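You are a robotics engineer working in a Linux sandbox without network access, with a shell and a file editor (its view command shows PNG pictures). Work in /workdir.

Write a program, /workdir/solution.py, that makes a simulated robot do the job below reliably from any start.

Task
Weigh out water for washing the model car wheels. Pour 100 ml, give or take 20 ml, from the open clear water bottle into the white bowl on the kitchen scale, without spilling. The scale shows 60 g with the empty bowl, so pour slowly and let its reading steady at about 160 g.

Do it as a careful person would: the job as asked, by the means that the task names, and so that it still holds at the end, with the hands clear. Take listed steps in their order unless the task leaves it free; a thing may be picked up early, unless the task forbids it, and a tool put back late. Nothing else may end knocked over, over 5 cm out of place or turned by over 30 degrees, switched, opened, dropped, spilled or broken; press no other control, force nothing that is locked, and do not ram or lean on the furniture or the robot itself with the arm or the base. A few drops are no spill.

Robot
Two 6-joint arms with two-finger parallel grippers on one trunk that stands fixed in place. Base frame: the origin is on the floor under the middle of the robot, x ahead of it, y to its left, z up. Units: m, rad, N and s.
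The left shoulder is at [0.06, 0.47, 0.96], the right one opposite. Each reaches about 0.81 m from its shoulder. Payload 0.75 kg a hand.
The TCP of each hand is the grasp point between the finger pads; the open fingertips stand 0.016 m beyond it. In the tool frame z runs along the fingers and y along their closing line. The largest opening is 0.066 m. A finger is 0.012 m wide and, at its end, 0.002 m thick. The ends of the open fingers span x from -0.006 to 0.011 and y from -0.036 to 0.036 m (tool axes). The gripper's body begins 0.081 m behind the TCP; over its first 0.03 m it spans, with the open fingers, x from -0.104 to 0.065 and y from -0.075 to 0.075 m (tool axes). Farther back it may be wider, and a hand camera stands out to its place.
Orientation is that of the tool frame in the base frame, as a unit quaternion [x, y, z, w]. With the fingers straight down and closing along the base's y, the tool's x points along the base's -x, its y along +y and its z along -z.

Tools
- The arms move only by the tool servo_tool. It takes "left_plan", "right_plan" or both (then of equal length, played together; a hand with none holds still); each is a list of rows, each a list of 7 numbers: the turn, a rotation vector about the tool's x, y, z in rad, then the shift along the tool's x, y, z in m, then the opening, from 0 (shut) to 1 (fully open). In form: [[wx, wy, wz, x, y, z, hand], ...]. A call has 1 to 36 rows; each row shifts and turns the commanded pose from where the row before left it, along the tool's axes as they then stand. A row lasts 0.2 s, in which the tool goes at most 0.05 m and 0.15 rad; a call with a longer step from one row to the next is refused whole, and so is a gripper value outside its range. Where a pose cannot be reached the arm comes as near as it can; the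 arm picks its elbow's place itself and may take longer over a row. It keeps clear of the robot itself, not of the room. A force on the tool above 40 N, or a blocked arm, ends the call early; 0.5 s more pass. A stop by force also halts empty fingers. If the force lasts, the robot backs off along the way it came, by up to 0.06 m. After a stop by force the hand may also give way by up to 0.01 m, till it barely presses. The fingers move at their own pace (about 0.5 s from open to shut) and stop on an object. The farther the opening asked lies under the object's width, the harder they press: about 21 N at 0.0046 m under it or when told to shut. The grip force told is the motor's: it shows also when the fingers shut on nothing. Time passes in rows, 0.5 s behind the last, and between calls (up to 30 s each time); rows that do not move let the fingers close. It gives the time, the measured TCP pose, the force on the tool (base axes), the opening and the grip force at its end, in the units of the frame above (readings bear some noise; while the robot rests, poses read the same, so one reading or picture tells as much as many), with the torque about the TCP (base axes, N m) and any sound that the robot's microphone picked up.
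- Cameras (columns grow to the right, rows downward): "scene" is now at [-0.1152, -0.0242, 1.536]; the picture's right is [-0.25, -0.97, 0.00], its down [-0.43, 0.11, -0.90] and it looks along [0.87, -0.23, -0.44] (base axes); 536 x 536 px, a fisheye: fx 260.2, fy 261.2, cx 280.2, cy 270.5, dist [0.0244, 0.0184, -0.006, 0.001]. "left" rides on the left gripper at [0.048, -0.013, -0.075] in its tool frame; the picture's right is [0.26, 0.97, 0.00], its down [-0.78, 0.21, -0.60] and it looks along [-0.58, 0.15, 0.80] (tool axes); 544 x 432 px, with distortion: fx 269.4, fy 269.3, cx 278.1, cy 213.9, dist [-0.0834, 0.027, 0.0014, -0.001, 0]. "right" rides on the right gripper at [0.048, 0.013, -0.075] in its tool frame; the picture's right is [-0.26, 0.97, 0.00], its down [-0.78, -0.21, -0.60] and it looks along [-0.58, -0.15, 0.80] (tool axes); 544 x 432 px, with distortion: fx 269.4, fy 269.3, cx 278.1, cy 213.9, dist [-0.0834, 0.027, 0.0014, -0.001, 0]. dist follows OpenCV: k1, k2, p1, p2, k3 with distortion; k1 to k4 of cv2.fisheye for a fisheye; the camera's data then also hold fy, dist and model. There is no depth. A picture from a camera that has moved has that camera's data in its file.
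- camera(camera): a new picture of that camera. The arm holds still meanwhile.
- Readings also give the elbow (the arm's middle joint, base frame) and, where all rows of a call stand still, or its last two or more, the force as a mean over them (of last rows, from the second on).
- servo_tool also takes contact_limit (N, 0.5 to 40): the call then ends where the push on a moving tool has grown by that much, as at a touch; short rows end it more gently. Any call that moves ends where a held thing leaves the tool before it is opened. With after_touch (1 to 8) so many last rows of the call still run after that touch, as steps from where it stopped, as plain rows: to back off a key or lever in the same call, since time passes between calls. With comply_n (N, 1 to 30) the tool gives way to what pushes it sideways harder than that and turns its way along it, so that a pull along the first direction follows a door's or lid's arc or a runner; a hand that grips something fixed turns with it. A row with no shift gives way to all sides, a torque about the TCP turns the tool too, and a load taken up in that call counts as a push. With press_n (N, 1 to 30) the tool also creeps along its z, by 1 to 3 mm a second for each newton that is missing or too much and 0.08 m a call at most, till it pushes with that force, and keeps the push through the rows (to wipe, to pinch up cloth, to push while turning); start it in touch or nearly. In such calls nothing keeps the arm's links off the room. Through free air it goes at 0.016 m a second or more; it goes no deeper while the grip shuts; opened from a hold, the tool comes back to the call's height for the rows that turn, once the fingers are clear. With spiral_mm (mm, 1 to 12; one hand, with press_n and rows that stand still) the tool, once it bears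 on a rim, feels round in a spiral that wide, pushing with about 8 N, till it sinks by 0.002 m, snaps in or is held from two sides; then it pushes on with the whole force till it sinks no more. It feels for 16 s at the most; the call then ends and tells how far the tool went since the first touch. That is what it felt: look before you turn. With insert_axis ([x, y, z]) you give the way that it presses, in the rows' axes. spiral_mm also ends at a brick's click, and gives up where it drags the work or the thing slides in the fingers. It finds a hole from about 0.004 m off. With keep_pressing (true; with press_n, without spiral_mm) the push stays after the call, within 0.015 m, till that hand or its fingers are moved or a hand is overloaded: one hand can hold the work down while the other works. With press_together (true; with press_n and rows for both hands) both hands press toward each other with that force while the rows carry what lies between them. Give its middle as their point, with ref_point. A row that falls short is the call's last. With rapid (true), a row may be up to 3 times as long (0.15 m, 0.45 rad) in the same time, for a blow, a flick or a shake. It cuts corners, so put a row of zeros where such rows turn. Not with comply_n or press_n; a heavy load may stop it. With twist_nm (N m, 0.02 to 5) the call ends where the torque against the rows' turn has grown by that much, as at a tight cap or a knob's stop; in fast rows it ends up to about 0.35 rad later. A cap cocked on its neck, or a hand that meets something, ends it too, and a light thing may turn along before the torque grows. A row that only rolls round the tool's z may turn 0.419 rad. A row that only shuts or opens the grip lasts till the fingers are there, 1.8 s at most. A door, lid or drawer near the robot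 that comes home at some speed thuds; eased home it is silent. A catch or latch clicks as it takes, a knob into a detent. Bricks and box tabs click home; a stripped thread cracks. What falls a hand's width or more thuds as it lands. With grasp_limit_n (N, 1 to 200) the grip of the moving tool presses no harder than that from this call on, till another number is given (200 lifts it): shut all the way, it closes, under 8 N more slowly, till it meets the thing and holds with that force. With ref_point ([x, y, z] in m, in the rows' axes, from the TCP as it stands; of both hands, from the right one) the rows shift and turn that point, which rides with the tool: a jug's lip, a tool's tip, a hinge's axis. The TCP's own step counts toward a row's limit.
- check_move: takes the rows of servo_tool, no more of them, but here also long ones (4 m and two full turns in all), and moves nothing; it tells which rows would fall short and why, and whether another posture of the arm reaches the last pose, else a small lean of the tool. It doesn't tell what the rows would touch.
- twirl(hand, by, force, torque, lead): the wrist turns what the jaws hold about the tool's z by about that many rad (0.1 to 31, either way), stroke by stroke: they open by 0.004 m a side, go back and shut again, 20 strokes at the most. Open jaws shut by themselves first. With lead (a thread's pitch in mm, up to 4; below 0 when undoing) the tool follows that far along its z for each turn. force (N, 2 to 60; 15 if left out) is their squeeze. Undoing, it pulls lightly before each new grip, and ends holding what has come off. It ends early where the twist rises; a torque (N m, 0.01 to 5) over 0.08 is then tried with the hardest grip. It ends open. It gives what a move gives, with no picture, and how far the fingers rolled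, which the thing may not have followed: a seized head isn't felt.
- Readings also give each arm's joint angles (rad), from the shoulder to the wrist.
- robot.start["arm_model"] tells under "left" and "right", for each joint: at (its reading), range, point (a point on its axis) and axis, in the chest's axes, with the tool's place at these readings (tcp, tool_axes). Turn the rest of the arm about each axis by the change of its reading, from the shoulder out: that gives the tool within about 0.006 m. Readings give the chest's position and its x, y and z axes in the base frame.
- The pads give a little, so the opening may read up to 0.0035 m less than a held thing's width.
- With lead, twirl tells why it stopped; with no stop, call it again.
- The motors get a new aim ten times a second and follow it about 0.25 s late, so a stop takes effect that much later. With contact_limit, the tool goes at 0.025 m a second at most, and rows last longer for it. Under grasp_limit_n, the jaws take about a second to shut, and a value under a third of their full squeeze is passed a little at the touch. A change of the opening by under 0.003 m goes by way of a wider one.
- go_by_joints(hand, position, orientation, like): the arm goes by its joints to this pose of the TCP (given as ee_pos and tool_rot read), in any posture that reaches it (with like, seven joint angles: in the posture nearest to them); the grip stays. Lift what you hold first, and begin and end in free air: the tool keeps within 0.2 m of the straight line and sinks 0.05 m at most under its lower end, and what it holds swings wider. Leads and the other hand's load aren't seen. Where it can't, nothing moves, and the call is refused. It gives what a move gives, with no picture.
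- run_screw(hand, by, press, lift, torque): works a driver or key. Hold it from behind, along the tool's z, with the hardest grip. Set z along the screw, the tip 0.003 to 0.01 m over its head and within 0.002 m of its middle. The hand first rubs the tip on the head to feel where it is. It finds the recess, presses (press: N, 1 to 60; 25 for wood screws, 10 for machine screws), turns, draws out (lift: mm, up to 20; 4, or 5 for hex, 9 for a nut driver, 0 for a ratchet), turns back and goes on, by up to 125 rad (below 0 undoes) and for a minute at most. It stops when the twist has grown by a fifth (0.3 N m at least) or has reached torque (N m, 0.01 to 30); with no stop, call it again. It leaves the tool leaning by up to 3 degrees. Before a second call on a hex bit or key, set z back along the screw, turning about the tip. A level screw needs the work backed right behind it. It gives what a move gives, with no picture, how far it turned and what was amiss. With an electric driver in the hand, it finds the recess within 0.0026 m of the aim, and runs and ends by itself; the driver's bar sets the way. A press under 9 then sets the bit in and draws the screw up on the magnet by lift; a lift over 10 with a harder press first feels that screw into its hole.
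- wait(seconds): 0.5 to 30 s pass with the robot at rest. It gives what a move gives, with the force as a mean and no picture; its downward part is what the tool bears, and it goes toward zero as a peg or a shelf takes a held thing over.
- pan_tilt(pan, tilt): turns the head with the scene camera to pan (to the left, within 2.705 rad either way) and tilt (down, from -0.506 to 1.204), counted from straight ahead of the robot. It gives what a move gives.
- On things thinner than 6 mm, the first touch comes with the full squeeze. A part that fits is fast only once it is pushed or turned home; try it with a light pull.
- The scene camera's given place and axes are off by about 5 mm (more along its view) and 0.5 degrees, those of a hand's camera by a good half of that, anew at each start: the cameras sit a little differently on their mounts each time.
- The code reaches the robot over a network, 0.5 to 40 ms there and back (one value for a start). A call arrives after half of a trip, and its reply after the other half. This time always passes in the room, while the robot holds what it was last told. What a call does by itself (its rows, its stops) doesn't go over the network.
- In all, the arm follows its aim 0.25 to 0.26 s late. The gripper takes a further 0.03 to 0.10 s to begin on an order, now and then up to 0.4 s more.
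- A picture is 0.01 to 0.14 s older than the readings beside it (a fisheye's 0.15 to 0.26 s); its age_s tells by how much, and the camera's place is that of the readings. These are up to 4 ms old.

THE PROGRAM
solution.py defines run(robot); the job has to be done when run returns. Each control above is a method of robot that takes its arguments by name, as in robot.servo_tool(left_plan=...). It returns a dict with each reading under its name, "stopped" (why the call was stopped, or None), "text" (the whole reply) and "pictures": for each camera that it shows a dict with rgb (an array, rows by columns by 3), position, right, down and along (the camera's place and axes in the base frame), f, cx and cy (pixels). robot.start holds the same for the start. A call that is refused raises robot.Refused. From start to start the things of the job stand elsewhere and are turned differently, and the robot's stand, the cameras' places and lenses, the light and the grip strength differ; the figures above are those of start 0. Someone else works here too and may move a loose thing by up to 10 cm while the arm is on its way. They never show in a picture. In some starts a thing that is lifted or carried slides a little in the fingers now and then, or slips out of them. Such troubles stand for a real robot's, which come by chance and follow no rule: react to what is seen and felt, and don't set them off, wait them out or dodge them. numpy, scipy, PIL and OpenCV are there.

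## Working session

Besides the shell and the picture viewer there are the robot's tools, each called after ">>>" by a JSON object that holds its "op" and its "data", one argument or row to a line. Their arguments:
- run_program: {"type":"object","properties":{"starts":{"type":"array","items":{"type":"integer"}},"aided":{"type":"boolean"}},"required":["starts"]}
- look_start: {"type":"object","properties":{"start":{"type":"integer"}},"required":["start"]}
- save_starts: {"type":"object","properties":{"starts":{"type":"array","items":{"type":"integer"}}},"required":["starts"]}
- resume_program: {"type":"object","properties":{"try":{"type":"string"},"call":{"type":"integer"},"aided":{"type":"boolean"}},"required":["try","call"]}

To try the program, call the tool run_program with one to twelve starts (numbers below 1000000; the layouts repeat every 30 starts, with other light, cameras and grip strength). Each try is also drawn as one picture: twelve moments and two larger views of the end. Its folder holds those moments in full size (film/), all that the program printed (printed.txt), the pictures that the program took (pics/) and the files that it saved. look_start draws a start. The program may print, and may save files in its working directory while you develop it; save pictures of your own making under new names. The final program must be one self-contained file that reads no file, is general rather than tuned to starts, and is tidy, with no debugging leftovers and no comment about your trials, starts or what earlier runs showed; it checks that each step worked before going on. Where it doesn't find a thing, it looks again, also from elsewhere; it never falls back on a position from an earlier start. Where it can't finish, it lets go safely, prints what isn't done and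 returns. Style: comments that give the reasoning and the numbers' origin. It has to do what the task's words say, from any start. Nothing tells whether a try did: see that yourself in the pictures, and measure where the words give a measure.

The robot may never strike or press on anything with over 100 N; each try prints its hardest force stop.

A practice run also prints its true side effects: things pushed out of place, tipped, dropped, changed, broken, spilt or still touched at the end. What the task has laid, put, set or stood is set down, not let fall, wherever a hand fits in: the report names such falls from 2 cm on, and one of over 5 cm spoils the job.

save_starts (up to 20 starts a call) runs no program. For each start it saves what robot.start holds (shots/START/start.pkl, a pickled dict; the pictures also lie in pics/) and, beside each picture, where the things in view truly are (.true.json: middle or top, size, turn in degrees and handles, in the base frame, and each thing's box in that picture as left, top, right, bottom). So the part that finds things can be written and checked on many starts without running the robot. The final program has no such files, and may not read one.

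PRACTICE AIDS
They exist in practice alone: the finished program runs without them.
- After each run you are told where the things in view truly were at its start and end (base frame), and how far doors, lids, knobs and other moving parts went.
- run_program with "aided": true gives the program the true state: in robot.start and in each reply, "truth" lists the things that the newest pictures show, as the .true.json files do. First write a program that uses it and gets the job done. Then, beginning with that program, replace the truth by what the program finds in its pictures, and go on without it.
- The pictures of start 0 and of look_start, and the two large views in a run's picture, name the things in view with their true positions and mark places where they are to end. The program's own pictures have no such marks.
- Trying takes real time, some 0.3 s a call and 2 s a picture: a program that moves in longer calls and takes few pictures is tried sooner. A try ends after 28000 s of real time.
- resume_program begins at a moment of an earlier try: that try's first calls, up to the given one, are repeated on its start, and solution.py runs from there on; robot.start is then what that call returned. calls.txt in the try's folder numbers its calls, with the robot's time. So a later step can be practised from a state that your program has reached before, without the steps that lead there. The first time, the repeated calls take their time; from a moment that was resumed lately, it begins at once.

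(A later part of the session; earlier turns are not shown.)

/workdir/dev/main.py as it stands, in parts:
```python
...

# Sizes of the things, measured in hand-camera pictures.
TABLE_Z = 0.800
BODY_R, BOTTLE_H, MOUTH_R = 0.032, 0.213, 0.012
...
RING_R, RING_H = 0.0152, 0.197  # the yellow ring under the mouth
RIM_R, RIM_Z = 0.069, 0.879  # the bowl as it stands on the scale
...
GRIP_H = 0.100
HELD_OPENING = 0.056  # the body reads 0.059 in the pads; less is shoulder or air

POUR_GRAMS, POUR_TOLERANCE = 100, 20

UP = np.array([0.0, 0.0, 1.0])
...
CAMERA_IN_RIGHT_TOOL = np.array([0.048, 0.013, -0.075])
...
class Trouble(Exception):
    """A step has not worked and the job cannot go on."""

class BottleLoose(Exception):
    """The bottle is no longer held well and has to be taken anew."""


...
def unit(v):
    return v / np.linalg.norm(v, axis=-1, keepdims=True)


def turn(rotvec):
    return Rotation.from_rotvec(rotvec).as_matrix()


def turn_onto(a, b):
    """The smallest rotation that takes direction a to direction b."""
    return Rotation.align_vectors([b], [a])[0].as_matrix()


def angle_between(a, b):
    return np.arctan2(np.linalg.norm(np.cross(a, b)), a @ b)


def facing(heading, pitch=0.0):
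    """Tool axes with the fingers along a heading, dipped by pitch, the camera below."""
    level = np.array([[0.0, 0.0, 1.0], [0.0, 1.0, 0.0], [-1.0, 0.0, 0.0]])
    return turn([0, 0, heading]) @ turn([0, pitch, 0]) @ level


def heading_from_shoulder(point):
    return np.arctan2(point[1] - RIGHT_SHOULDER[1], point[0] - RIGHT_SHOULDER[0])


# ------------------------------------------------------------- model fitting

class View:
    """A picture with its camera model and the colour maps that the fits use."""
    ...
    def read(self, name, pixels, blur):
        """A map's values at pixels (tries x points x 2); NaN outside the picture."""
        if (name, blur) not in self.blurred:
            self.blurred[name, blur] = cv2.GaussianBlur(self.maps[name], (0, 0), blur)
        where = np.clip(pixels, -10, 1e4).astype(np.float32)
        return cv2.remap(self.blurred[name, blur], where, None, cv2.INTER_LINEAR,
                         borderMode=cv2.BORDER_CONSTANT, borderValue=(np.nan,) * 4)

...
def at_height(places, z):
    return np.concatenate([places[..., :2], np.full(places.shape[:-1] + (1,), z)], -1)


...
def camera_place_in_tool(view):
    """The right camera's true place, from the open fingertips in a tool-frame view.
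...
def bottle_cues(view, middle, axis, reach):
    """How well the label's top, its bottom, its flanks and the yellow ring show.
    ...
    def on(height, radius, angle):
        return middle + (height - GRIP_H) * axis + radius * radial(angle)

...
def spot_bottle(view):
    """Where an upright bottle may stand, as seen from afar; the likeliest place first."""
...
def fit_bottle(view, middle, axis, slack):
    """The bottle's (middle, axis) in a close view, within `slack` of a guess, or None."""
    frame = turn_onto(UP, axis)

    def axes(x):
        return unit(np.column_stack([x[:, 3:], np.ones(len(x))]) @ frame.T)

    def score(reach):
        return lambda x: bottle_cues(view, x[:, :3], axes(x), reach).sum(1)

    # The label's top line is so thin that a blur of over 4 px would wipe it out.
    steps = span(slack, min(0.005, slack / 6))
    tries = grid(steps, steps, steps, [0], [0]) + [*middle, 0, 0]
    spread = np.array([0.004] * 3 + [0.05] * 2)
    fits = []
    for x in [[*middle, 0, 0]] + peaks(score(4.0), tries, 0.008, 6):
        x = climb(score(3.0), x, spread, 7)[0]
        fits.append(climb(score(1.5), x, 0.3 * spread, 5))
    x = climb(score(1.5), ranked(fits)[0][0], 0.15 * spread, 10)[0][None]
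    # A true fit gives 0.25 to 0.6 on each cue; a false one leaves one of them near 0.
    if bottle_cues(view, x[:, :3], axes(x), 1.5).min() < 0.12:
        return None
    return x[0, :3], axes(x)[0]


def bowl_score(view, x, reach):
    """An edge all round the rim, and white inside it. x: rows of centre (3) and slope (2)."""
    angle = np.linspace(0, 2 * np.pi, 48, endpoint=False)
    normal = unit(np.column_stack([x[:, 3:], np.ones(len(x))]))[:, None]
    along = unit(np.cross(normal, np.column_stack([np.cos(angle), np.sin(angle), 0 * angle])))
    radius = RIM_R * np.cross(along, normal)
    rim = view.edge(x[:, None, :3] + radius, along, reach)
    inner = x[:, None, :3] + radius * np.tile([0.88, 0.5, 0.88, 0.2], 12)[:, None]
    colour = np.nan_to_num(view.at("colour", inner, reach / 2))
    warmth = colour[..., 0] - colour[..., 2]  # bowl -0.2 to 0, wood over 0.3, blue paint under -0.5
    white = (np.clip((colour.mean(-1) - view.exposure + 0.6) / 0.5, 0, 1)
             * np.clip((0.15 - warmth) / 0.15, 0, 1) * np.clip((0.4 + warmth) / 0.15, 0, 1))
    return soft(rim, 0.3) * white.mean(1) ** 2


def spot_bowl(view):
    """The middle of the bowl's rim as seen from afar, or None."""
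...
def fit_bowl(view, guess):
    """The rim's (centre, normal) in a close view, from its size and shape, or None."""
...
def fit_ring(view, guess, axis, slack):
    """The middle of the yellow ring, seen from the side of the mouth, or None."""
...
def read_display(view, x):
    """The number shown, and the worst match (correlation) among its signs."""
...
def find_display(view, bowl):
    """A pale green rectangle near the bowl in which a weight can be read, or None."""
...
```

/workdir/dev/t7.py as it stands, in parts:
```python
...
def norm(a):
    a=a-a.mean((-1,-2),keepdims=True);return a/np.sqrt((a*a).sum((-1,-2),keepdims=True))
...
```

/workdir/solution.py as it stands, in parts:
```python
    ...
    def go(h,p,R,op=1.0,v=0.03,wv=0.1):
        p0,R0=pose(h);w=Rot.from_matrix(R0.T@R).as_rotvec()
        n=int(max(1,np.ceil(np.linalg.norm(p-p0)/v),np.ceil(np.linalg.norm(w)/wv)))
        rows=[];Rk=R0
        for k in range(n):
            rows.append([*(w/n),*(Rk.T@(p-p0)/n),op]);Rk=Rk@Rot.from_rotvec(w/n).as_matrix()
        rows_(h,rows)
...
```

```bash
cd /workdir/dev; cp main.py part1.py; cat > part2.py <<'E'


# -------------------------------------------------------------------- motion

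class Arm:
    """One arm. Its joints stick, so it is steered by what it reads, not by what it was told."""

    def __init__(self, robot, side, readings):
        self.robot, self.side, self.readings = robot, side, readings
        self.shut = False

    @property
    def place(self):
        return np.array(self.readings[f"{self.side}_ee_pos"])

    @property
    def axes(self):
        return Rotation.from_quat(self.readings[f"{self.side}_tool_rot"]).as_matrix()

    @property
    def opening(self):
        return self.readings[f"{self.side}_opening"]

    def play(self, rows):
        for i in range(0, len(rows), 36):
            plan = [[*map(float, row), 0.0 if self.shut else 1.0] for row in rows[i:i + 36]]
            self.readings.update(self.robot.servo_tool(**{f"{self.side}_plan": plan}))
            if self.readings["stopped"]:
                break

    def grip(self, shut):
        self.shut = shut
        self.play(np.zeros((3, 6)))

    def nudge(self, shift=(0, 0, 0), rotvec=(0, 0, 0), speed=0.1, spin=0.3):
        """Move the aim by a shift (base axes) and a turn (tool axes), in rows of 0.2 s."""
        count = int(max(np.linalg.norm(shift) / speed, np.linalg.norm(rotvec) / spin) / 0.2) + 1
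        shift, rotvec = np.divide(shift, count), np.divide(rotvec, count)
        self.play([[*rotvec, *(shift @ self.axes @ turn(k * rotvec))] for k in range(count)])

    def head_for(self, place, axes, **pace):
        self.nudge(place - self.place, Rotation.from_matrix(self.axes.T @ axes).as_rotvec(), **pace)

    def move_to(self, place, axes, **pace):
        """Go there, and again by what is left over, which takes up the joints' play."""
        for _ in range(4):
            self.head_for(place, axes, **pace)
            if np.linalg.norm(place - self.place) < 0.005:
                return
        if np.linalg.norm(place - self.place) > 0.025:
            raise Trouble(f"the {self.side} hand does not get to {place.round(3)}")

    def go_by_joints(self, place, axes, like):
        self.readings.update(self.robot.go_by_joints(
            hand=self.side, position=list(place), like=like,
            orientation=Rotation.from_matrix(axes).as_quat().tolist()))
        self.move_to(place, axes)


def pose_error(sightings):
    """The turn from the right hand's read axes to its true ones.

    A sighting is the hand's (place, axes) and the bottle's (middle, axis) in the tool
    frame. The bottle stands upright, which tells the hand's tilt; and it stands
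    still, so its seeming drift to the side as the hand comes nearer tells the yaw.
    """
    tilt = turn_onto(unit(sum(axes @ axis for _, axes, _, axis in sightings)), UP)
    sideways = sightings[-1][1][:, 1]
    drift = np.array([(place + tilt @ axes @ middle) @ sideways for place, axes, middle, _ in sightings])
    gaps = np.array([middle[2] for _, _, middle, _ in sightings])
    gaps -= gaps.mean()
    # Damped by (0.001 m of noise / 0.05 rad of likely yaw) squared.
    return turn([0, 0, -(gaps @ drift) / (gaps @ gaps + 0.0004)]) @ tilt


def approach_heading(bottle, bowl):
    """As straight from the shoulder as the bowl lets the hand (0.075 to each side) come."""
    def room(heading):
        path = bottle - np.linspace(0.05, 0.3, 11)[:, None] * facing(heading)[:, 2]
        return min(np.linalg.norm((path - bowl)[:, :2], axis=1).min() - RIM_R - 0.075, 0.015)

    return max(heading_from_shoulder(bottle) + np.radians([0, 8, -8, 16, -16, 24, -24]), key=room)


class Job:
    """The steps of the job, and what has been found out so far.

    The bowl is kept in the head camera's coordinates. The bottle's stand is kept in
    the right arm's, which differ from them by `offset`.
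    """

    def __init__(self, robot):
        self.robot = robot
        self.readings = dict(robot.start)
        self.left, self.right = Arm(robot, "left", self.readings), Arm(robot, "right", self.readings)
        self.camera_axes = self.right.axes.T @ View(robot.start["pictures"]["right"]).axes
        self.camera_place = CAMERA_IN_RIGHT_TOOL
        self.error, self.offset = np.eye(3), np.zeros(3)
        self.bowl = self.stand = self.heading = self.pour_heading = None
        self.held = None  # the bottle's (middle, axis) in the tool frame
        self.anchor = self.display = self.empty_grams = None
        self.near_bottle = False

    # ---- looking

    def look(self, camera):
        return View(self.robot.camera(camera=camera)["pictures"][camera])

    def look_from_right_hand(self):
        view = self.look("right")
        view.eye, view.axes = self.camera_place, self.camera_axes
        return view

    def look_from_left_hand(self):
        """The left camera's view, with its pose set right by the bowl's rim."""
        view = self.look("left")
        centre, level = self.anchor
        view.eye, view.axes = self.bowl + level @ (view.eye - centre), level @ view.axes
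        return view

    def wait(self, seconds):
        self.readings.update(self.robot.wait(seconds=seconds))

    def get_ready(self):
        """Both hands to where the head camera sees past them, the right one held level."""
        self.robot.pan_tilt(pan=HEAD[0], tilt=HEAD[1])
        self.left.go_by_joints(*LEFT_REST, like=LEFT_POSTURE)
        self.right.go_by_joints(*RIGHT_REST, like=RIGHT_POSTURE)
        for _ in range(2):
            place = camera_place_in_tool(self.look_from_right_hand())
            if place is not None:
                self.camera_place = place
                return
            self.right.nudge(0.04 * UP)
        raise Trouble("the right camera does not show the fingertips")

    def overviews(self):
        """Views of the workplace, each from another place, for as long as one is asked for."""
        yield self.look("scene")
        for side in (1, -1):
            self.robot.pan_tilt(pan=HEAD[0] + 0.35 * side, tilt=HEAD[1] - 0.15)
            self.left.move_to(LEFT_REST[0] + [-0.04, 0.05 * side, 0], LEFT_REST[1])
            yield self.look("scene")
            yield self.look("left")

    def find_things(self):
        """Find the bowl, and give the middle of the standing bottle."""
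        for view in self.overviews():
            bowl, bottles = spot_bowl(view), spot_bottle(view)
            if bowl is not None and bottles:
                self.bowl = bowl
                return bottles[0]
        raise Trouble("the bowl and an upright bottle are not to be seen")

    # ---- taking the bottle

    def aim_for(self, middle, gap):
        """The pose to read when the bottle's middle lies `gap` ahead of the level hand."""
        axes = facing(self.heading)
        return middle - gap * axes[:, 2], self.error.T @ axes

    def approach(self, bottle):
        """Bring the open fingers round the bottle; False if it is not where it was seen."""
        hand = self.right
        self.heading, self.error = approach_heading(bottle, self.bowl), np.eye(3)
        place, axes = self.aim_for(bottle, APPROACH[0][0])
        hand.move_to(place + 0.015 * UP, axes)  # high, as the hand may hang lower than it reads
        self.near_bottle = True
        sightings, middle, stage, tries = [], bottle, 0, 0
        while tries < 6:
            true_axes = self.error @ hand.axes
            expected = (middle - hand.place) @ true_axes
            seen = fit_bottle(self.look_from_right_hand(), expected, UP @ true_axes,
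                              0.018 if sightings else 0.06)
            if seen is None or (sightings and np.linalg.norm(seen[0] - expected) > 0.015):
                return False
            sightings.append((hand.place, hand.axes, *seen))
            self.error = pose_error(sightings)
            middle = hand.place + self.error @ hand.axes @ seen[0]
            if stage == 0:
                # Only if the bottle has not moved do the two cameras' places belong together.
                if not any(np.linalg.norm(again - bottle) < 0.012 for again in spot_bottle(self.look("scene"))):
                    return False
                self.offset = middle - bottle
            gap, side_play, height_play = APPROACH[stage]
            low, aside, ahead = seen[0]
            lined_up = abs(aside) < side_play * (1 + tries / 4) and abs(low) < height_play
            if lined_up and (gap > 0 or ahead < 0.003):
                stage, tries = stage + 1, 0
            else:
                tries += 1
            if stage == len(APPROACH):
                self.stand = middle
                return True
            place, axes = self.aim_for(middle, APPROACH[stage][0])
            if APPROACH[stage][0] > 0.05:
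                hand.head_for(place, axes)
            else:
                # Close in, turns and needless changes of height would only shake the aim.
                shift = place - hand.place
                shift[2] *= abs(shift[2]) > 0.004
                hand.nudge(shift, speed=0.025)
        return False

    def withdraw(self):
        """Open fingers straight back from the bottle, a little upward, as the arm sags on its way in."""
        if self.near_bottle:
            back = -(self.error @ self.right.axes)[:, 2]
            self.right.nudge(0.04 * back + 0.012 * UP, speed=0.03)
            self.right.nudge(0.09 * back + 0.012 * UP)
            self.near_bottle = False

    def take_bottle(self):
        for _ in range(5):
            if self.approach(self.find_things()):
                self.right.grip(shut=True)
                if self.right.opening > HELD_OPENING:
                    self.held = np.zeros(3), np.array([-1.0, 0, 0])
                    self.check_hold()
                    self.stand = self.held_middle()
                    return
                self.right.grip(shut=False)
            self.withdraw()
            self.right.move_to(*RIGHT_REST)
        raise Trouble("the bottle could not be taken")

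    def held_middle(self):
        return self.right.place + self.error @ self.right.axes @ self.held[0]

    def held_axis(self):
        return self.error @ self.right.axes @ self.held[1]

    def check_hold(self):
        """See how the bottle lies in the fingers now."""
        if self.right.opening < HELD_OPENING:
            raise BottleLoose
        view = self.look_from_right_hand()
        seen = fit_bottle(view, *self.held, 0.012) or fit_bottle(view, *self.held, 0.04)
        if seen is None:
            raise BottleLoose
        self.held = seen
        # Beyond this the pads leave the straight part of the bottle, or its widest line.
        (low, _, ahead), axis = seen
        if abs(low) > 0.022 or abs(ahead) > 0.012 or abs(axis[2]) > np.sin(np.radians(14)):
            raise BottleLoose

    # ---- the scale

    def watch_scale(self):
        """Put the left camera where it sees both the bowl and the display."""
        for change in ([0, 0, 0], [0, 0, 0], [-0.03, -0.02, 0.02], [-0.02, 0.03, 0.04]):
            self.left.move_to(self.bowl + WATCH_PLACE + change, WATCH_AXES)
            rim = fit_bowl(self.look("left"), self.bowl)
            if rim is None:
                continue
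            if np.linalg.norm((rim[0] - self.bowl)[:2]) > 0.04:  # more than the cameras disagree
                self.bowl = at_height(rim[0], RIM_Z)
                continue
            self.anchor = rim[0], turn_onto(rim[1], UP)
            self.display = find_display(self.look_from_left_hand(), self.bowl)
            if self.display is not None:
                return
        raise Trouble("the scale's display cannot be read")

    def grams_in(self, view):
        grams, match = read_display(view, self.display)
        return grams if match > 0.75 else None  # good readings match by over 0.9

    def steady_grams(self):
        """The scale's reading once it has stayed the same for a second."""
        before = None
        for _ in range(10):
            grams = self.grams_in(self.look_from_left_hand())
            if grams is None:
                self.watch_scale()
            elif before is not None and abs(grams - before) <= 1:
                return grams
            else:
                self.wait(0.5)
            before = grams
        raise Trouble("the scale's reading does not steady")

    # ---- carrying and pouring

    def carry(self, place, axes):
        """Move the held bottle in strides, each of which also mends the height.

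        When the shoulder joint changes direction, the hand would else stray by 0.025
        up or down, as much as the bottle clears the table by.
        """
        hand = self.right
        start, start_axes = hand.place, hand.axes
        rotvec = Rotation.from_matrix(start_axes.T @ axes).as_rotvec()
        strides = int(max(np.linalg.norm(place - start) / 0.015, np.linalg.norm(rotvec) / 0.06)) + 1
        for k in range(1, strides + 5):
            part = min(k / strides, 1)
            hand.head_for(start + part * (place - start), start_axes @ turn(part * rotvec), speed=0.04)
            if hand.opening < HELD_OPENING:
                raise BottleLoose
            if part == 1 and np.linalg.norm(place - hand.place) < 0.003:
                return
        if np.linalg.norm(place - hand.place) > 0.02:
            raise Trouble("the arm does not get the bottle to its place")

    def carry_height(self):
        return self.stand[2] + LIFT + self.held[0][0]

    def lift(self):
        self.carry(at_height(self.right.place, self.carry_height()), self.right.axes)
        self.check_hold()

    def pour_place(self):
        """Where the TCP has to be for the mouth of the level bottle to lie over the bowl."""
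        axes = facing(self.pour_heading)
        middle, axis = self.held
        mouth = axes @ turn([0, 0, -np.pi / 2]) @ (middle + (BOTTLE_H - GRIP_H) * axis)
        return at_height(self.bowl + self.offset - MOUTH_SHORT * axes[:, 1] - mouth, self.carry_height())

    def bring_to_bowl(self):
        # Turned to the right of the arm's line, so that the bottle's foot swings out
        # towards the table's front edge and not into what stands at the back.
        beside = self.bowl - (BOTTLE_H - GRIP_H + MOUTH_SHORT) * facing(heading_from_shoulder(self.bowl))[:, 1]
        self.pour_heading = heading_from_shoulder(beside) - np.radians(12)
        self.carry(self.pour_place(), self.error.T @ facing(self.pour_heading))
        self.check_hold()

    def tilt(self):
        """How far the hand is rolled to the left, towards the bowl."""
        axes = self.error @ self.right.axes
        return np.arctan2(-axes[2, 1], -axes[2, 0])

    def roll_to(self, tilt, spin=0.3):
        self.right.nudge(rotvec=[0, 0, self.tilt() - tilt], spin=spin)

    def mouth_miss(self, view, slack):
        """How far the mouth is from where it should be at this tilt, or None if unseen."""
        reach = (RING_H - GRIP_H) * self.held_axis()
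        ring = fit_ring(view, self.held_middle() - self.offset + reach, self.held_axis(), slack)
        if ring is None:
            return None
        return ring + self.offset - self.held_middle() - reach

    def aim_mouth(self):
        """With the bottle tipped too little to pour, see that the mouth is over the bowl."""
        self.roll_to(DRY_TILT)
        self.check_hold()
        miss = self.mouth_miss(self.look_from_left_hand(), 0.045)
        print("miss", miss)

    def pour_up_to(self, goal):
        """Tip in small steps, no faster than the scale can follow, and tip back at the goal."""
        log = []
        while True:
            view = self.look_from_left_hand()
            grams = self.grams_in(view)
            if grams is None or (log and grams < log[-1][1] - 5):
                break
            log.append((self.readings["t"], grams))
            then, earlier = log[max(len(log) - 3, 0)]
            flow = (grams - earlier) / max(log[-1][0] - then, 0.5)
            if grams + 0.5 * flow >= goal:  # half a second passes till the flow stops
                break
            if self.tilt() > MAX_TILT:
                self.roll_to(DRY_TILT)
                raise Trouble("no more water comes out of the bottle")
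            # Near level, one degree more lets out 19 ml within some 2 s.
            if grams <= log[0][1] + 1:
                step = 2.5 if self.tilt() < np.radians(77) else 0.7
            else:
                step = 0.35 if flow < np.clip((goal - grams) / 5, 1.5, 5) else 0
            self.right.nudge(rotvec=[0, 0, -np.radians(step)])
            if self.right.opening < HELD_OPENING:
                raise BottleLoose
        self.roll_to(max(self.tilt() - np.radians(20), DRY_TILT))

    def pour(self):
        goal = self.empty_grams + POUR_GRAMS
        for _ in range(6):
            if self.steady_grams() > goal - POUR_TOLERANCE / 3:
                return
            self.aim_mouth()
            self.pour_up_to(goal)
        raise Trouble("the pouring was broken off again and again")

    # ---- putting the bottle back

    def set_down(self, stand, heading):
        """Stand the held bottle upright with its middle at `stand`, and let go."""
        hand = self.right
        middle, axis = self.held
        axes = facing(heading)
        axes = turn_onto(axes @ axis, UP) @ axes
        place, axes = stand - axes @ middle, self.error.T @ axes
        self.carry(at_height(place, self.carry_height()), axes)
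        # At the height at which it was taken, the table bears the bottle again; 2 mm make sure.
        self.carry(place - 0.002 * UP, axes)
        hand.grip(shut=False)
        self.held = None

    def put_back(self):
        self.roll_to(0)
        self.check_hold()
        self.carry(at_height(self.right.place, self.carry_height() + 0.004), self.right.axes)
        self.set_down(self.stand, self.heading)
        self.withdraw()

    def do(self):
        self.get_ready()
        self.take_bottle()
        self.watch_scale()
        self.empty_grams = self.steady_grams()
        self.lift()
        self.bring_to_bowl()
        self.pour()
        self.put_back()
        self.right.move_to(*RIGHT_REST)
        print("scale", self.steady_grams())
        self.left.move_to(*LEFT_REST)


def run(robot):
    Job(robot).do()
E
python3 - <<'E'
s=open('part1.py').read()
s=s.replace('''# ------------------------------------------------------------- model fitting
''','''# Poses. At rest, neither hand hides the workplace from the head camera. The postures
# (joint angles) have the elbows up and leave the right wrist free to roll 110 degrees.
HEAD = 0.0, 0.7
LEFT_REST = np.array([0.34, 0.24, 1.08]), facing(np.radians(-40), np.radians(80))
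RIGHT_REST = np.array([0.44, -0.33, 1.02]), facing(np.radians(20))
LEFT_POSTURE, RIGHT_POSTURE = [0.7, 0.2, 0, 1.3, 0, 1.5, 0], [0.35, 0.2, 0, 2.3, 0, -0.8, 0]
# From here, told from the bowl, the left camera has the whole scale between its fingers.
WATCH_PLACE, WATCH_AXES = np.array([-0.192, 0.057, 0.091]), facing(np.radians(-35), np.radians(90))


# ------------------------------------------------------------- model fitting
''').replace('''POUR_GRAMS, POUR_TOLERANCE = 100, 20
''','''# Stages of the approach: the gap from the TCP to the bottle's axis, and how far the hand
# may be off sideways and in height before it goes on. The open fingers have only 1 mm
# to spare on each side; at a gap of 0.034 their tips are still 6 mm clear.
APPROACH = [(0.18, 0.08, 0.08), (0.11, 0.012, 0.02), (0.06, 0.004, 0.01),
            (0.034, 0.0012, 0.008), (0.014, 0.002, 0.012), (0.0, 0.003, 0.012)]
LIFT = 0.042  # the load bends the arm by 0.014, so the foot is carried 0.028 over the table

POUR_GRAMS, POUR_TOLERANCE = 100, 20
MOUTH_SHORT = 0.022  # the mouth stays short of the bowl's middle, as the stream arcs forward
DRY_TILT = np.radians(55)  # nothing runs out yet, but the mouth is already over the bowl
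MAX_TILT = np.radians(104)  # the bottle is empty, and its neck nears the rim
''')
open('part1.py','w').write(s)
E
cat > dbg.py <<'E'


# ======================= DEBUG TAIL =======================
import pickle
np.set_printoptions(precision=1, suppress=True, linewidth=220)
_LOG = []; _T = {}
class _Proxy:
    def __init__(s, robot): s.r = robot; s.start = robot.start; s.Refused = robot.Refused; s.rec('start', robot.start, {})
    def rec(s, tag, r, kw):
        for t in r.get('truth', []):
            n = t['name']
            if n in _T and n != 'water bottle' and np.linalg.norm(np.subtract(t['centre'], _T[n]['centre'])) > 0.003: print('MOVED', len(_LOG), n, _T[n]['centre'], t['centre'])
            _T[n] = t
        q = {k: v for k, v in r.items() if k not in ('pictures', 'arm_model')}
        q['pictures'] = {c: {k: v for k, v in p.items() if k != 'rgb'} for c, p in r.get('pictures', {}).items()}
        _LOG.append((tag, kw, q))
        if r.get('stopped'): print('STOPPED', len(_LOG) - 1, tag, r['stopped'])
        if 'heard' in r.get('text', '').lower() or 'sound' in r.get('text', '').lower() or 'thud' in r.get('text', '').lower(): print('SOUND', len(_LOG) - 1, [l for l in r['text'].splitlines() if any(w in l.lower() for w in ('heard', 'sound', 'thud'))])
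        return r
    def __getattr__(s, n):
        return lambda **kw: s.rec(n, getattr(s.r, n)(**kw), kw)
def _tb():
    return np.array(_T['water bottle']['centre']) * 1000 if 'water bottle' in _T else None
def _wrap(name, show):
    f = getattr(Job, name)
    def g(self, *a, **k):
        out = None
        try:
            out = f(self, *a, **k); return out
        except BaseException as e:
            out = repr(e); raise
        finally:
            try: print(f'{len(_LOG)-1:3d} t={self.readings["t"]:5.1f} {name}', *(show(self, out) if not isinstance(out, str) else [out]))
            except Exception as e: print(name, 'dbg', repr(e))
    setattr(Job, name, g)
_wrap('get_ready', lambda s, o: [(s.camera_place - CAMERA_IN_RIGHT_TOOL) * 1000])
_wrap('find_things', lambda s, o: [o * 1000, 'true', _tb(), 'bowl', s.bowl * 1000])
_wrap('approach', lambda s, o: [o, 'heading', np.degrees(s.heading).round(), 'err', np.degrees(Rotation.from_matrix(s.error).as_rotvec()), 'offset', s.offset * 1000, 'true', _tb()])
_wrap('check_hold', lambda s, o: [s.held[0] * 1000, np.degrees(s.held[1][1:]), 'open', s.right.opening, 'read', s.right.place * 1000, 'true', _tb(), 'F', np.array(s.readings['right_contact_force'])])
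_wrap('steady_grams', lambda s, o: [o])
_wrap('pour_up_to', lambda s, o: [np.degrees(s.tilt()).round(1)])
_wrap('set_down', lambda s, o: [s.right.place * 1000, 'stand', s.stand * 1000])
_fb = fit_bottle
def fit_bottle(view, middle, axis, slack):
    o = _fb(view, middle, axis, slack)
    if VERBOSE or o is None: print('   ', len(_LOG) - 1, 'fit', middle * 1000, '->', o and (o[0] * 1000, np.degrees(o[1][1:])), 'true', _tb())
    return o
VERBOSE = True
_run = run
def run(robot):
    try: _run(_Proxy(robot))
    finally: pickle.dump(_LOG, open('log2.pkl', 'wb'))
E
cat > build.sh <<'E'
cd /workdir/dev; cat part1.py part2.py > main.py
if [ "$1" = final ]; then cp main.py ../solution.py; else cat main.py dbg.py > ../solution.py; fi
python3 -c "import main"
E
sh build.sh
```

```text
(no output)
```

>>> {"op": "run_program", "data": {
  "starts": [0],
  "aided": true
}}

```text
start 0: the program crashed; ended at 35 s after 34 calls; force stops 0; side effects: none; picture: runs/008_start0/film.png
truly, at the start (base frame, m): water bottle middle [0.638, -0.106, 0.906], turned 52.0 degrees; wash bowl middle [0.619, 0.082, 0.849], turned -135.0 degrees; kitchen scale tare button middle [0.585, -0.03, 0.819], slid to -0.0 (shut 0.0, open 0.002); kitchen scale middle [0.607, 0.069, 0.809], turned -45.0 degrees
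truly, at the end (base frame, m): water bottle middle [0.642, -0.103, 0.907], turned 49.0 degrees; wash bowl middle [0.619, 0.082, 0.849], turned -135.0 degrees; kitchen scale tare button middle [0.585, -0.03, 0.819], slid to -0.0 (shut 0.0, open 0.002); soldering station heat dial middle [0.826, -0.079, 0.887], turned to 0.0 degrees (shut 0.0, open 270.0); soldering iron cord middle [0.77, -0.175, 0.808]; kitchen scale middle [0.607, 0.069, 0.809], turned -45.0 degrees; soldering station middle [0.861, -0.086, 0.84], turned -45.0 degrees; soldering iron middle [0.903, -0.122, 0.834], turned -45.0 degrees; soldering station cord middle [0.864, 0.104, 0.827]; soldering station plug middle [0.882, 0.161, 0.94], turned -45.0 degrees
truly, parts that move: kitchen scale tare button slides from 0 (shut) to 2 (open) mm: -0 at the start, -0 to -0 on the way, -0 at the end; soldering station heat dial turns from 0 (shut) to 270 (open) degrees: 0 at the start, 0 to 0 on the way, 0 at the end
  6 t=  8.0 get_ready [-0.4  2.8 -2.7]
  7 t=  8.0 find_things [ 638.5 -105.1  900. ] true [ 638. -106.  906.] bowl [620.5  85.2 879. ]
    10 fit [ 15.5  -1.4 179.6] -> (array([ 19.1,   3.2, 178.4]), array([ 0.4, -0.2])) true [ 638. -106.  906.]
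    13 fit [ -0.   -1.8 111.3] -> (array([ -1.1,  -2.3, 112.9]), array([0.6, 0. ])) true [ 638. -106.  906.]
    15 fit [-0.8 -2.5 59.1] -> (array([-1.9, -2.8, 59.8]), array([0.3, 0.1])) true [ 638. -106.  906.]
    17 fit [-1.2  0.3 34.6] -> (array([-1.8,  0.1, 33. ]), array([0. , 0.1])) true [ 638. -106.  906.]
    19 fit [-3.2  0.3 13.1] -> (array([-2.4,  0.6, 12.4]), array([-0.2,  0.7])) true [ 638. -106.  906.]
    21 fit [-1.6  0.6  0.1] -> (array([-2. ,  0.5,  0.3]), array([-0.1,  0.8])) true [ 638. -106.  906.]
 21 t= 21.9 approach True heading 32.0 err [ 0.7  0.3 -0.6] offset [-3.7  3.3 -4.6] true [ 638. -106.  906.]
    23 fit [0. 0. 0.] -> (array([-2.7, -0.4,  0.2]), array([0.1, 0.5])) true [ 638. -106.  907.]
 23 t= 23.6 check_hold [-2.7 -0.4  0.2] [0.1 0.5] open 0.0595 read [ 636.3 -103.3  896.1] true [ 638. -106.  907.] F [-13.9  -8.3   5.7]
 30 t= 29.3 steady_grams 60
Traceback (most recent call last):
  File "solution.py", line 926, in run
    try: _run(_Proxy(robot))
         ~~~~^^^^^^^^^^^^^^^
  File "solution.py", line 875, in run
    Job(robot).do()
    ~~~~~~~~~~~~~^^
  File "solution.py", line 865, in do
    self.lift()
    ~~~~~~~~~^^
  File "solution.py", line 762, in lift
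    self.carry(at_height(self.right.place, self.carry_height()), self.right.axes)
    ~~~~~~~~~~^^^^^^^^^^^^^^^^^^^^^^^^^^^^^^^^^^^^^^^^^^^^^^^^^^^^^^^^^^^^^^^^^^^
  File "solution.py", line 752, in carry
    raise BottleLoose
<run_path>.BottleLoose
```

```bash
cd /workdir/dev; cat > lg.py <<'E'
import pickle,sys,glob,numpy as np
from scipy.spatial.transform import Rotation as Rot
np.set_printoptions(precision=1,suppress=True,linewidth=220)
def load(pat): return pickle.load(open(sorted(glob.glob('/workdir/runs/'+pat))[-1]+'/log2.pkl','rb'))
if __name__=='__main__':
    L=load(sys.argv[1]);a,b=int(sys.argv[2]),int(sys.argv[3])
    for i,(tag,kw,r) in enumerate(L):
        if a<=i<=b:
            tb=[np.array(t['centre'])*1000 for t in r.get('truth',[]) if t['name']=='water bottle']
            if 'right_ee_pos' in r:
                R=Rot.from_quat(r['right_tool_rot']).as_matrix();pl=np.array(kw.get('right_plan',[[0]*7]))
                print(i,tag[:5],'L' if 'left_plan' in kw else '',r['t'],'cmd',R@pl[:,3:6].sum(0)*1000,'read',np.array(r['right_ee_pos'])*1000,'roll',np.degrees(np.arctan2(-R[2,1],-R[2,0])).round(1),'F',np.array(r['right_contact_force']),r['right_opening'],r['right_grip_force'],*tb,r['stopped'] or '')
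            else: print(i,kw.get('camera'),*tb)
E
python3 lg.py '008*' 20 40; python3 -c "
from lg import *
L=load('008*');print(L[-1][2]['text']);print(L[-1][2].keys())"
```

```text
20 servo  21.9 cmd [10.2  7.  -0. ] read [ 636.  -103.8  896. ] roll 0.9 F [-14.6  -9.9   5.4] 0.0663 0.2 [ 638. -106.  906.] 
21 right [ 638. -106.  906.]
22 servo  23.6 cmd [0. 0. 0.] read [ 636.3 -103.3  896.1] roll 0.9 F [-13.9  -8.3   5.7] 0.0595 20.5 [ 638. -106.  907.] 
23 right [ 638. -106.  907.]
24 servo L 26.4 cmd [0. 0. 0.] read [ 636.5 -103.   896.1] roll 0.9 F [-10.7  -6.9   3.9] 0.0593 20.8 [ 638. -106.  907.] 
25 servo L 27.2 cmd [0. 0. 0.] read [ 636.5 -103.   896.1] roll 0.9 F [-10.7  -6.5   5.6] 0.0593 20.1 [ 638. -106.  907.] 
26 left [ 638. -106.  907.]
27 left [ 638. -106.  907.]
28 left [ 638. -106.  907.]
29 wait  29.3 cmd [0. 0. 0.] read [ 636.7 -102.9  896.1] roll 0.9 F [-8.6 -5.3  4.1] 0.0593 20.9 [ 639. -106.  907.] 
30 left [ 639. -106.  907.]
31 servo  30.3 cmd [ 0.1  0.1 14. ] read [ 637.  -102.8  896.2] roll 0.9 F [10.7  8.7 -7.4] 0.0596 21.0 [ 639. -106.  907.] 
32 servo  32.3 cmd [ 0.1  0.1 27.9] read [ 636.9 -103.5  914.9] roll 0.8 F [12.7  8.6 -4.1] 0.0592 20.9 [ 638. -107.  907.] 
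33 servo  33.4 cmd [-0.2  0.7 23.2] read [ 635.9 -104.1  926.1] roll 1.0 F [ 17.2  11.9 -12.2] 0.0592 20.6 [ 637. -107.  918.] 
34 servo  34.8 cmd [ 0.6  1.  12. ] read [ 636.4 -103.2  946.8] roll 0.8 F [ 9.1  5.3 -7.4] 0.0553 20.8 [ 642. -103.  907.] 
t: 34.8
left_ee_pos: [0.4298, 0.1412, 0.9703]
left_tool_rot: [0.302, 0.953, 0.0, 0.001]
left_contact_force: [-7.4, 6.7, -1.1]
left_wrist_torque: [0.03, -0.07, -0.04]
left_opening: 0.0658
left_grip_force: 0.0
left_joint angles: [0.728, 0.499, 0.0, 1.155, 0.0, 1.487, 0.113]
left_elbow: [0.206, 0.3408, 1.1972]
right_ee_pos: [0.6364, -0.1032, 0.9468]
right_tool_rot: [-0.204, 0.672, 0.197, 0.685]
right_contact_force: [9.1, 5.3, -7.4]
right_wrist_torque: [-0.29, 0.4, 0.06]
right_opening: 0.0553
right_grip_force: 20.8
right_joint angles: [0.564, 0.77, 0.0, 1.489, -0.017, -0.702, -0.003]
right_elbow: [0.2747, -0.3343, 1.1342]
right joints allow a turn about the tool's z of: [2.967, -2.967]
chest position: [0.0001, 0.0, 0.9601]
chest axes: [[1.0, 0.0, -0.0001], [0.0, 1.0, 0.0], [0.0001, 0.0, 1.0]]
head pan, tilt: [0.002, 0.7]
dict_keys(['stopped', 'text', 't', 'left_ee_pos', 'left_tool_rot', 'left_contact_force', 'left_wrist_torque', 'left_opening', 'left_grip_force', 'left_joint angles', 'left_elbow', 'right_ee_pos', 'right_tool_rot', 'right_contact_force', 'right_wrist_torque', 'right_opening', 'right_grip_force', 'right_joint angles', 'right_elbow', "right joints allow a turn about the tool's z of", 'chest position', 'chest axes', 'head pan, tilt', 'truth', 'pictures'])
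```

View /workdir/runs/008_start0/film.png

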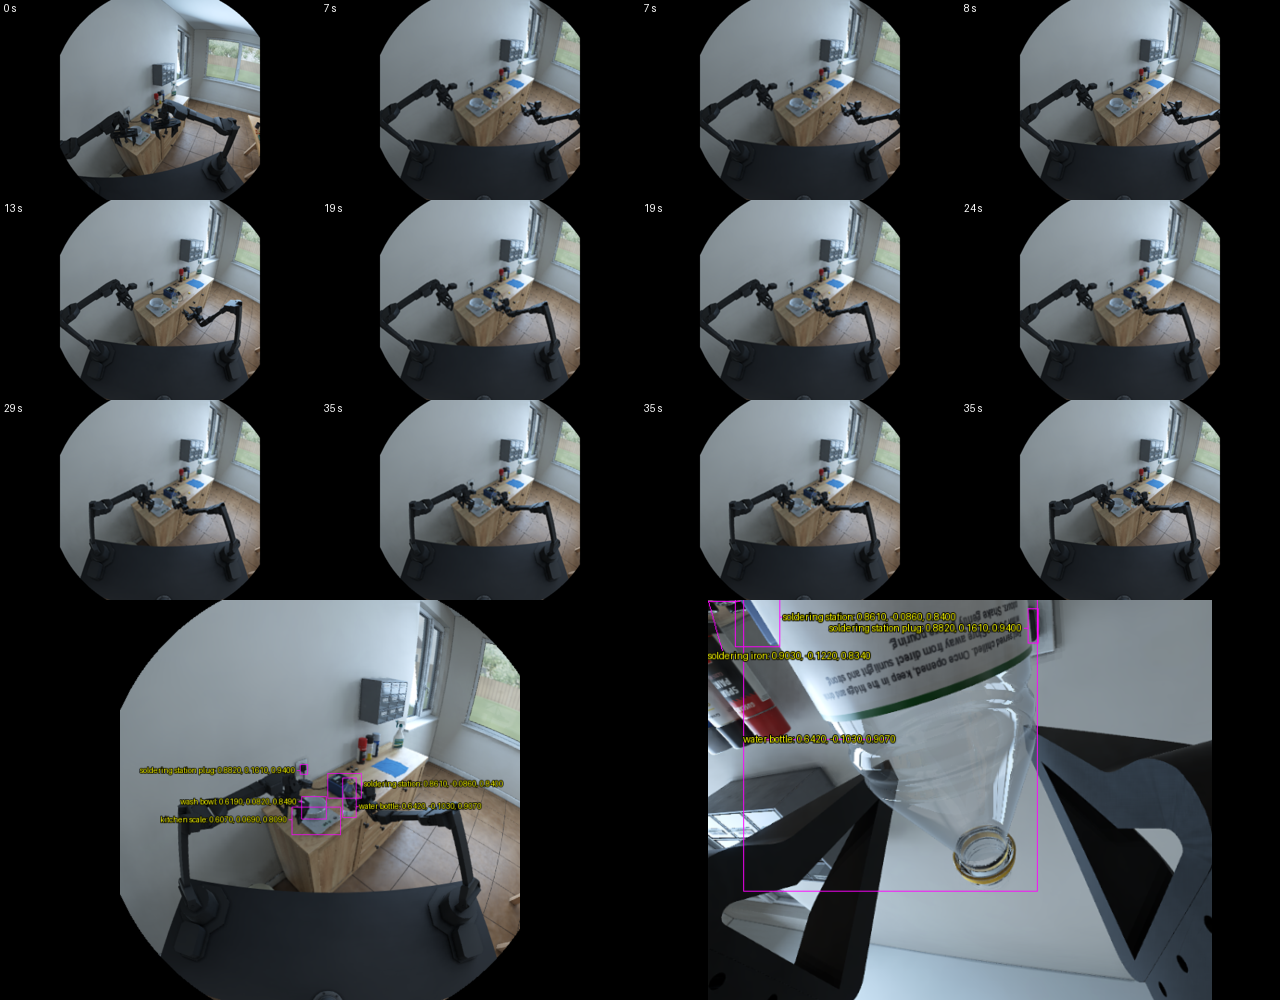

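```bash
cd /workdir/dev; python3 - <<'E'
s=open('part1.py').read()
old=s[s.index("    # A true fit gives 0.25 to 0.6"):s.index("def bowl_score(")]
new='''    middle, axis = x[0, :3], axes(x)[0]
    cues = bottle_cues(view, x[:, :3], axes(x), 1.5)[0]
    if (view.eye - middle) @ axis > LABEL_LOW - GRIP_H:
        cues = np.delete(cues, 1)  # the camera looks up, so it may miss an edge below itself
    # A true fit gives 0.25 to 0.6 on each cue; a false one leaves one of them near 0.
    return (middle, axis) if cues.min() > 0.12 and cues.mean() > 0.28 else None


'''
s=s.replace(old,new)
s=s.replace('''class BottleLoose(Exception):
    """The bottle is no longer held well and has to be taken anew."""''','''class Slipped(Exception):
    """The bottle has slid so far in the fingers that it has to be taken anew."""''')
s=s.replace("LIFT = 0.042  # the load bends the arm by 0.014, so the foot is carried 0.028 over the table\n",
"""SAG = 0.016  # the bottle's weight bends the arm by so much, which the readings do not show
LIFT = SAG + 0.028  # the foot is carried just higher than the scale, so that a slip is harmless
""")
open('part1.py','w').write(s)

s=open('part2.py').read()
s=s[:s.index("    def take_bottle(self):")]
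s=s.replace('''        self.bowl = self.stand = self.heading = self.pour_heading = None
        self.held = None  # the bottle's (middle, axis) in the tool frame
        self.anchor = self.display = self.empty_grams = None
        self.near_bottle = False
''','''        self.bowl = self.heading = self.pour_heading = None
        self.home = None  # where the bottle's middle was, and the hand's heading, when first taken
        self.held = None  # the bottle's (middle, axis) in the tool frame
        self.held_opening = self.anchor = self.display = self.empty_grams = None
        self.near_bottle = self.poured = False
''').replace('''                self.stand = middle
                return True''','''                return True''').replace("The bottle's stand is kept in","The bottle's home is kept in")
s+='''    def take_bottle(self):
        for _ in range(5):
            self.rest()
            if self.approach(self.find_things()):
                self.right.grip(shut=True)
                if self.right.opening > HELD_OPENING:
                    self.held = np.zeros(3), np.array([-1.0, 0, 0])
                    self.see_hold()
                    self.home = self.home or (self.held_middle(), self.heading)
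                    return
                self.right.grip(shut=False)
            self.withdraw()
        raise Trouble("the bottle could not be taken")

    def held_middle(self):
        return self.right.place + self.error @ self.right.axes @ self.held[0]

    def held_axis(self):
        return self.error @ self.right.axes @ self.held[1]

    def see_hold(self):
        """See how the bottle lies in the fingers now."""
        view = self.look_from_right_hand()
        seen = fit_bottle(view, *self.held, 0.015) or fit_bottle(view, *self.held, 0.06)
        self.held, self.held_opening = seen or self.held, self.right.opening

    def check_hold(self, look=True):
        """Raise Slipped if the pads have left the bottle's body, or its foot may be dragging."""
        if self.right.opening < self.held_opening - 0.003:
            raise Slipped
        if look:
            before = self.held[0]
            self.see_hold()
            if np.linalg.norm(self.held[0] - before) > 0.018:
                raise Slipped

    def fit_to_pour(self):
        """Small slides are allowed for in the aim; after larger ones the grip is in doubt."""
        (low, _, ahead), axis = self.held
        return abs(low) < 0.018 and abs(ahead) < 0.01 and abs(axis[2]) < np.sin(np.radians(12))

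    # ---- the scale

    def watch_scale(self):
        """Put the left camera where it sees both the bowl and the display."""
        for change in ([0, 0, 0], [0, 0, 0], [-0.03, -0.02, 0.02], [-0.02, 0.03, 0.04]):
            self.left.move_to(self.bowl + WATCH_PLACE + change, WATCH_AXES)
            rim = fit_bowl(self.look("left"), self.bowl)
            if rim is None:
                continue
            if np.linalg.norm((rim[0] - self.bowl)[:2]) > 0.04:  # more than the cameras disagree
                self.bowl = at_height(rim[0], RIM_Z)
                continue
            self.anchor = rim[0], turn_onto(rim[1], UP)
            self.display = find_display(self.look_from_left_hand(), self.bowl)
            if self.display is not None:
                return
        raise Trouble("the scale's display cannot be read")

    def grams_in(self, view):
        grams, match = read_display(view, self.display)
        return grams if match > 0.75 else None  # good readings match by over 0.9

    def steady_grams(self):
        """The scale's reading once it has stayed the same for a second."""
        before = None
        for _ in range(10):
            grams = self.grams_in(self.look_from_left_hand())
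            if grams is None:
                self.watch_scale()
            elif before is not None and abs(grams - before) <= 1:
                return grams
            else:
                self.wait(0.5)
            before = grams
        raise Trouble("the scale's reading does not steady")

    # ---- carrying and pouring

    def carry(self, middle, axes):
        """Bring the bottle's middle to a place and the hand to these (true) axes.

        It goes in strides, each of which checks the hold and mends the height. When the
        shoulder joint changes direction, the hand would else stray by 0.025 up or down.
        """
        hand = self.right
        start, start_axes = self.held_middle(), self.error @ hand.axes
        rotvec = Rotation.from_matrix(start_axes.T @ axes).as_rotvec()
        strides = int(max(np.linalg.norm(middle - start) / 0.015, np.linalg.norm(rotvec) / 0.1)) + 1
        for k in range(1, strides + 5):
            part = min(k / strides, 1)
            next_axes = start_axes @ turn(part * rotvec)
            hand.head_for(start + part * (middle - start) - next_axes @ self.held[0],
                          self.error.T @ next_axes, speed=0.04)
            self.check_hold()
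            if part == 1 and np.linalg.norm(middle - self.held_middle()) < 0.004:
                return
        if np.linalg.norm(middle - self.held_middle()) > 0.02:
            raise Trouble("the arm does not get the bottle to its place")

    def aloft(self, place):
        return at_height(place, self.home[0][2] + LIFT)

    def lift(self):
        self.carry(self.aloft(self.held_middle()), self.error @ self.right.axes)

    def beside_bowl(self, heading):
        """The place for the bottle's middle from which it tips to the left into the bowl."""
        return self.aloft(self.bowl + self.offset - (BOTTLE_H - GRIP_H + MOUTH_SHORT) * facing(heading)[:, 1])

    def bring_to_bowl(self):
        # Turned to the right of the arm's line, so that the bottle's foot swings out
        # towards the table's front edge and not into what stands at the back.
        self.pour_heading = heading_from_shoulder(self.beside_bowl(self.heading)) - np.radians(12)
        self.carry(self.beside_bowl(self.pour_heading), facing(self.pour_heading))

    def tilt(self):
        """How far the hand is rolled to the left, towards the bowl."""
        axes = self.error @ self.right.axes
        return np.arctan2(-axes[2, 1], -axes[2, 0])

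    def roll_to(self, tilt):
        """Roll the wrist alone, which leaves the other joints where they have settled."""
        self.right.nudge(rotvec=[0, 0, self.tilt() - tilt])

    def mouth_miss(self, view, slack):
        """How far the mouth is from where it should be at this tilt, or None if unseen."""
        reach = (RING_H - GRIP_H) * self.held_axis()
        ring = fit_ring(view, self.held_middle() - self.offset + reach, self.held_axis(), slack)
        if ring is None:
            return None
        return ring + self.offset - self.held_middle() - reach

    def aim_mouth(self):
        """With the bottle tipped too little to pour, see that the mouth is over the bowl."""
        self.roll_to(DRY_TILT)
        self.check_hold()
        self.mouth_miss(self.look_from_left_hand(), 0.045)

    def pour_up_to(self, goal):
        """Tip in small steps, no faster than the scale can follow, and tip back at the goal."""
        log = []
        while True:
            view = self.look_from_left_hand()
            grams = self.grams_in(view)
            if len(log) % 4 == 0: self.mouth_miss(view, 0.03)
            if grams is None or (log and grams < log[-1][1] - 5):
                break
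            log.append((self.readings["t"], grams))
            then, earlier = log[max(len(log) - 3, 0)]
            flow = (grams - earlier) / max(log[-1][0] - then, 0.5)
            if grams + 0.5 * flow >= goal:  # half a second passes till the flow stops
                break
            if self.tilt() > MAX_TILT:
                raise Trouble("no more water comes out of the bottle")
            # Near level, one degree more lets out 19 ml within some 2 s.
            if grams <= log[0][1] + 1:
                step = 3 if self.tilt() < np.radians(76) else 0.7
            else:
                step = 0.35 if flow < np.clip((goal - grams) / 5, 1.5, 5) else 0
            self.right.nudge(rotvec=[0, 0, -np.radians(step)])
            self.check_hold(look=False)
        self.roll_to(DRY_TILT)
        self.check_hold()

    def pour(self):
        """Pour till the scale is steady within a third of the tolerance, or the grip is in doubt."""
        goal = self.empty_grams + POUR_GRAMS
        for _ in range(6):
            self.poured = self.steady_grams() > goal - POUR_TOLERANCE / 3
            if self.poured or not self.fit_to_pour():
                return
            self.aim_mouth()
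            self.pour_up_to(goal)
        raise Trouble("the pouring was broken off again and again")

    # ---- putting the bottle back

    def put_back(self):
        """Stand the held bottle where it was taken, turned as it was, and let go."""
        stand, heading = self.home
        if abs(self.tilt()) > np.radians(10):
            self.roll_to(min(self.tilt(), DRY_TILT))
            # A bottle that has slid towards its foot needs more room to swing upright.
            room = self.aloft(stand)[2] + self.held[0][0] - self.right.place[2]
            if room > 0.005:
                self.carry(self.held_middle() + room * UP, self.error @ self.right.axes)
            self.roll_to(0)
            self.check_hold()
        self.lift()
        axes = facing(heading)
        self.carry(self.aloft(stand), turn_onto(axes @ self.held[1], UP) @ axes)
        # At the height at which it was taken, the table bears the bottle again; 2 mm make sure.
        self.carry(stand - 0.002 * UP, turn_onto(axes @ self.held[1], UP) @ axes)
        self.release()

    def release(self):
        self.right.grip(shut=False)
        self.held = None
        self.withdraw()

    def let_go(self):
        """After a slip or other trouble: open, but only over a bottle that stands or is gone."""
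        for _ in range(3):
            if self.right.opening < 2 * MOUTH_R - 0.004:
                break
            self.see_hold()
            if self.held_middle()[2] < self.home[0][2] + SAG and self.held_axis()[2] > np.cos(np.radians(15)):
                break
            try:
                return self.put_back()
            except Slipped:
                pass
        self.release()

    def rest(self):
        for arm, (place, axes) in ((self.right, RIGHT_REST), (self.left, LEFT_REST)):
            if np.linalg.norm(arm.place - place) > 0.01:
                arm.move_to(place, axes)

    def do(self):
        self.get_ready()
        for _ in range(6):
            self.take_bottle()
            try:
                self.watch_scale()
                if self.empty_grams is None:
                    self.empty_grams = self.steady_grams()
                if not self.poured:
                    self.lift()
                    self.bring_to_bowl()
                    self.pour()
                self.put_back()
            except Slipped:
                self.let_go()
                continue
            if self.poured:
                break
        self.right.move_to(*RIGHT_REST)
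        print("scale", self.steady_grams())
        self.rest()


def run(robot):
    Job(robot).do()
'''
open('part2.py','w').write(s)
s=open('dbg.py').read()
s=s.replace("_wrap('check_hold', lambda s, o: [s.held[0] * 1000, np.degrees(s.held[1][1:]), 'open', s.right.opening, 'read', s.right.place * 1000, 'true', _tb(), 'F', np.array(s.readings['right_contact_force'])])",
"""_wrap('carry', lambda s, o: [s.held[0] * 1000, np.degrees(s.held[1][1:]), 'open', s.right.opening, 'mid', (s.held_middle() - s.offset) * 1000, 'true', _tb(), 'F', np.array(s.readings['right_contact_force'])])
def _miss(s, o):
    if 'wash bowl' not in _T: return [None if o is None else o * 1000]
    true = _tb() - 6.5 * s.held_axis() - at_height(np.array(_T['wash bowl']['centre']), RIM_Z) * 1000
    return [np.degrees(s.tilt()).round(), None if o is None else o * 1000, 'true miss', true - (s.held_middle() - s.offset - s.bowl) * 1000]
_wrap('mouth_miss', _miss)
_wrap('let_go', lambda s, o: [_tb()])
_wrap('put_back', lambda s, o: [_tb()])
_gi = Job.grams_in; _G = []
def _g(s, v):
    o = _gi(s, v); _G.append(f'{np.degrees(s.tilt()):.1f}:{o}'); return o
Job.grams_in = _g
def _flush(s, o):
    t = ' '.join(_G); _G.clear(); return [t]""").replace("_wrap('pour_up_to', lambda s, o: [np.degrees(s.tilt()).round(1)])","_wrap('pour_up_to', _flush)").replace("_wrap('set_down', lambda s, o: [s.right.place * 1000, 'stand', s.stand * 1000])\n","")
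s=s.replace("if VERBOSE or o is None:","if o is None or (slack != 0.06 and np.linalg.norm(o[0] - middle) > 0.004) or angle_between(o[1], axis) > 0.05:")
open('dbg.py','w').write(s)
E
sh build.sh
```

```text
(no output)
```

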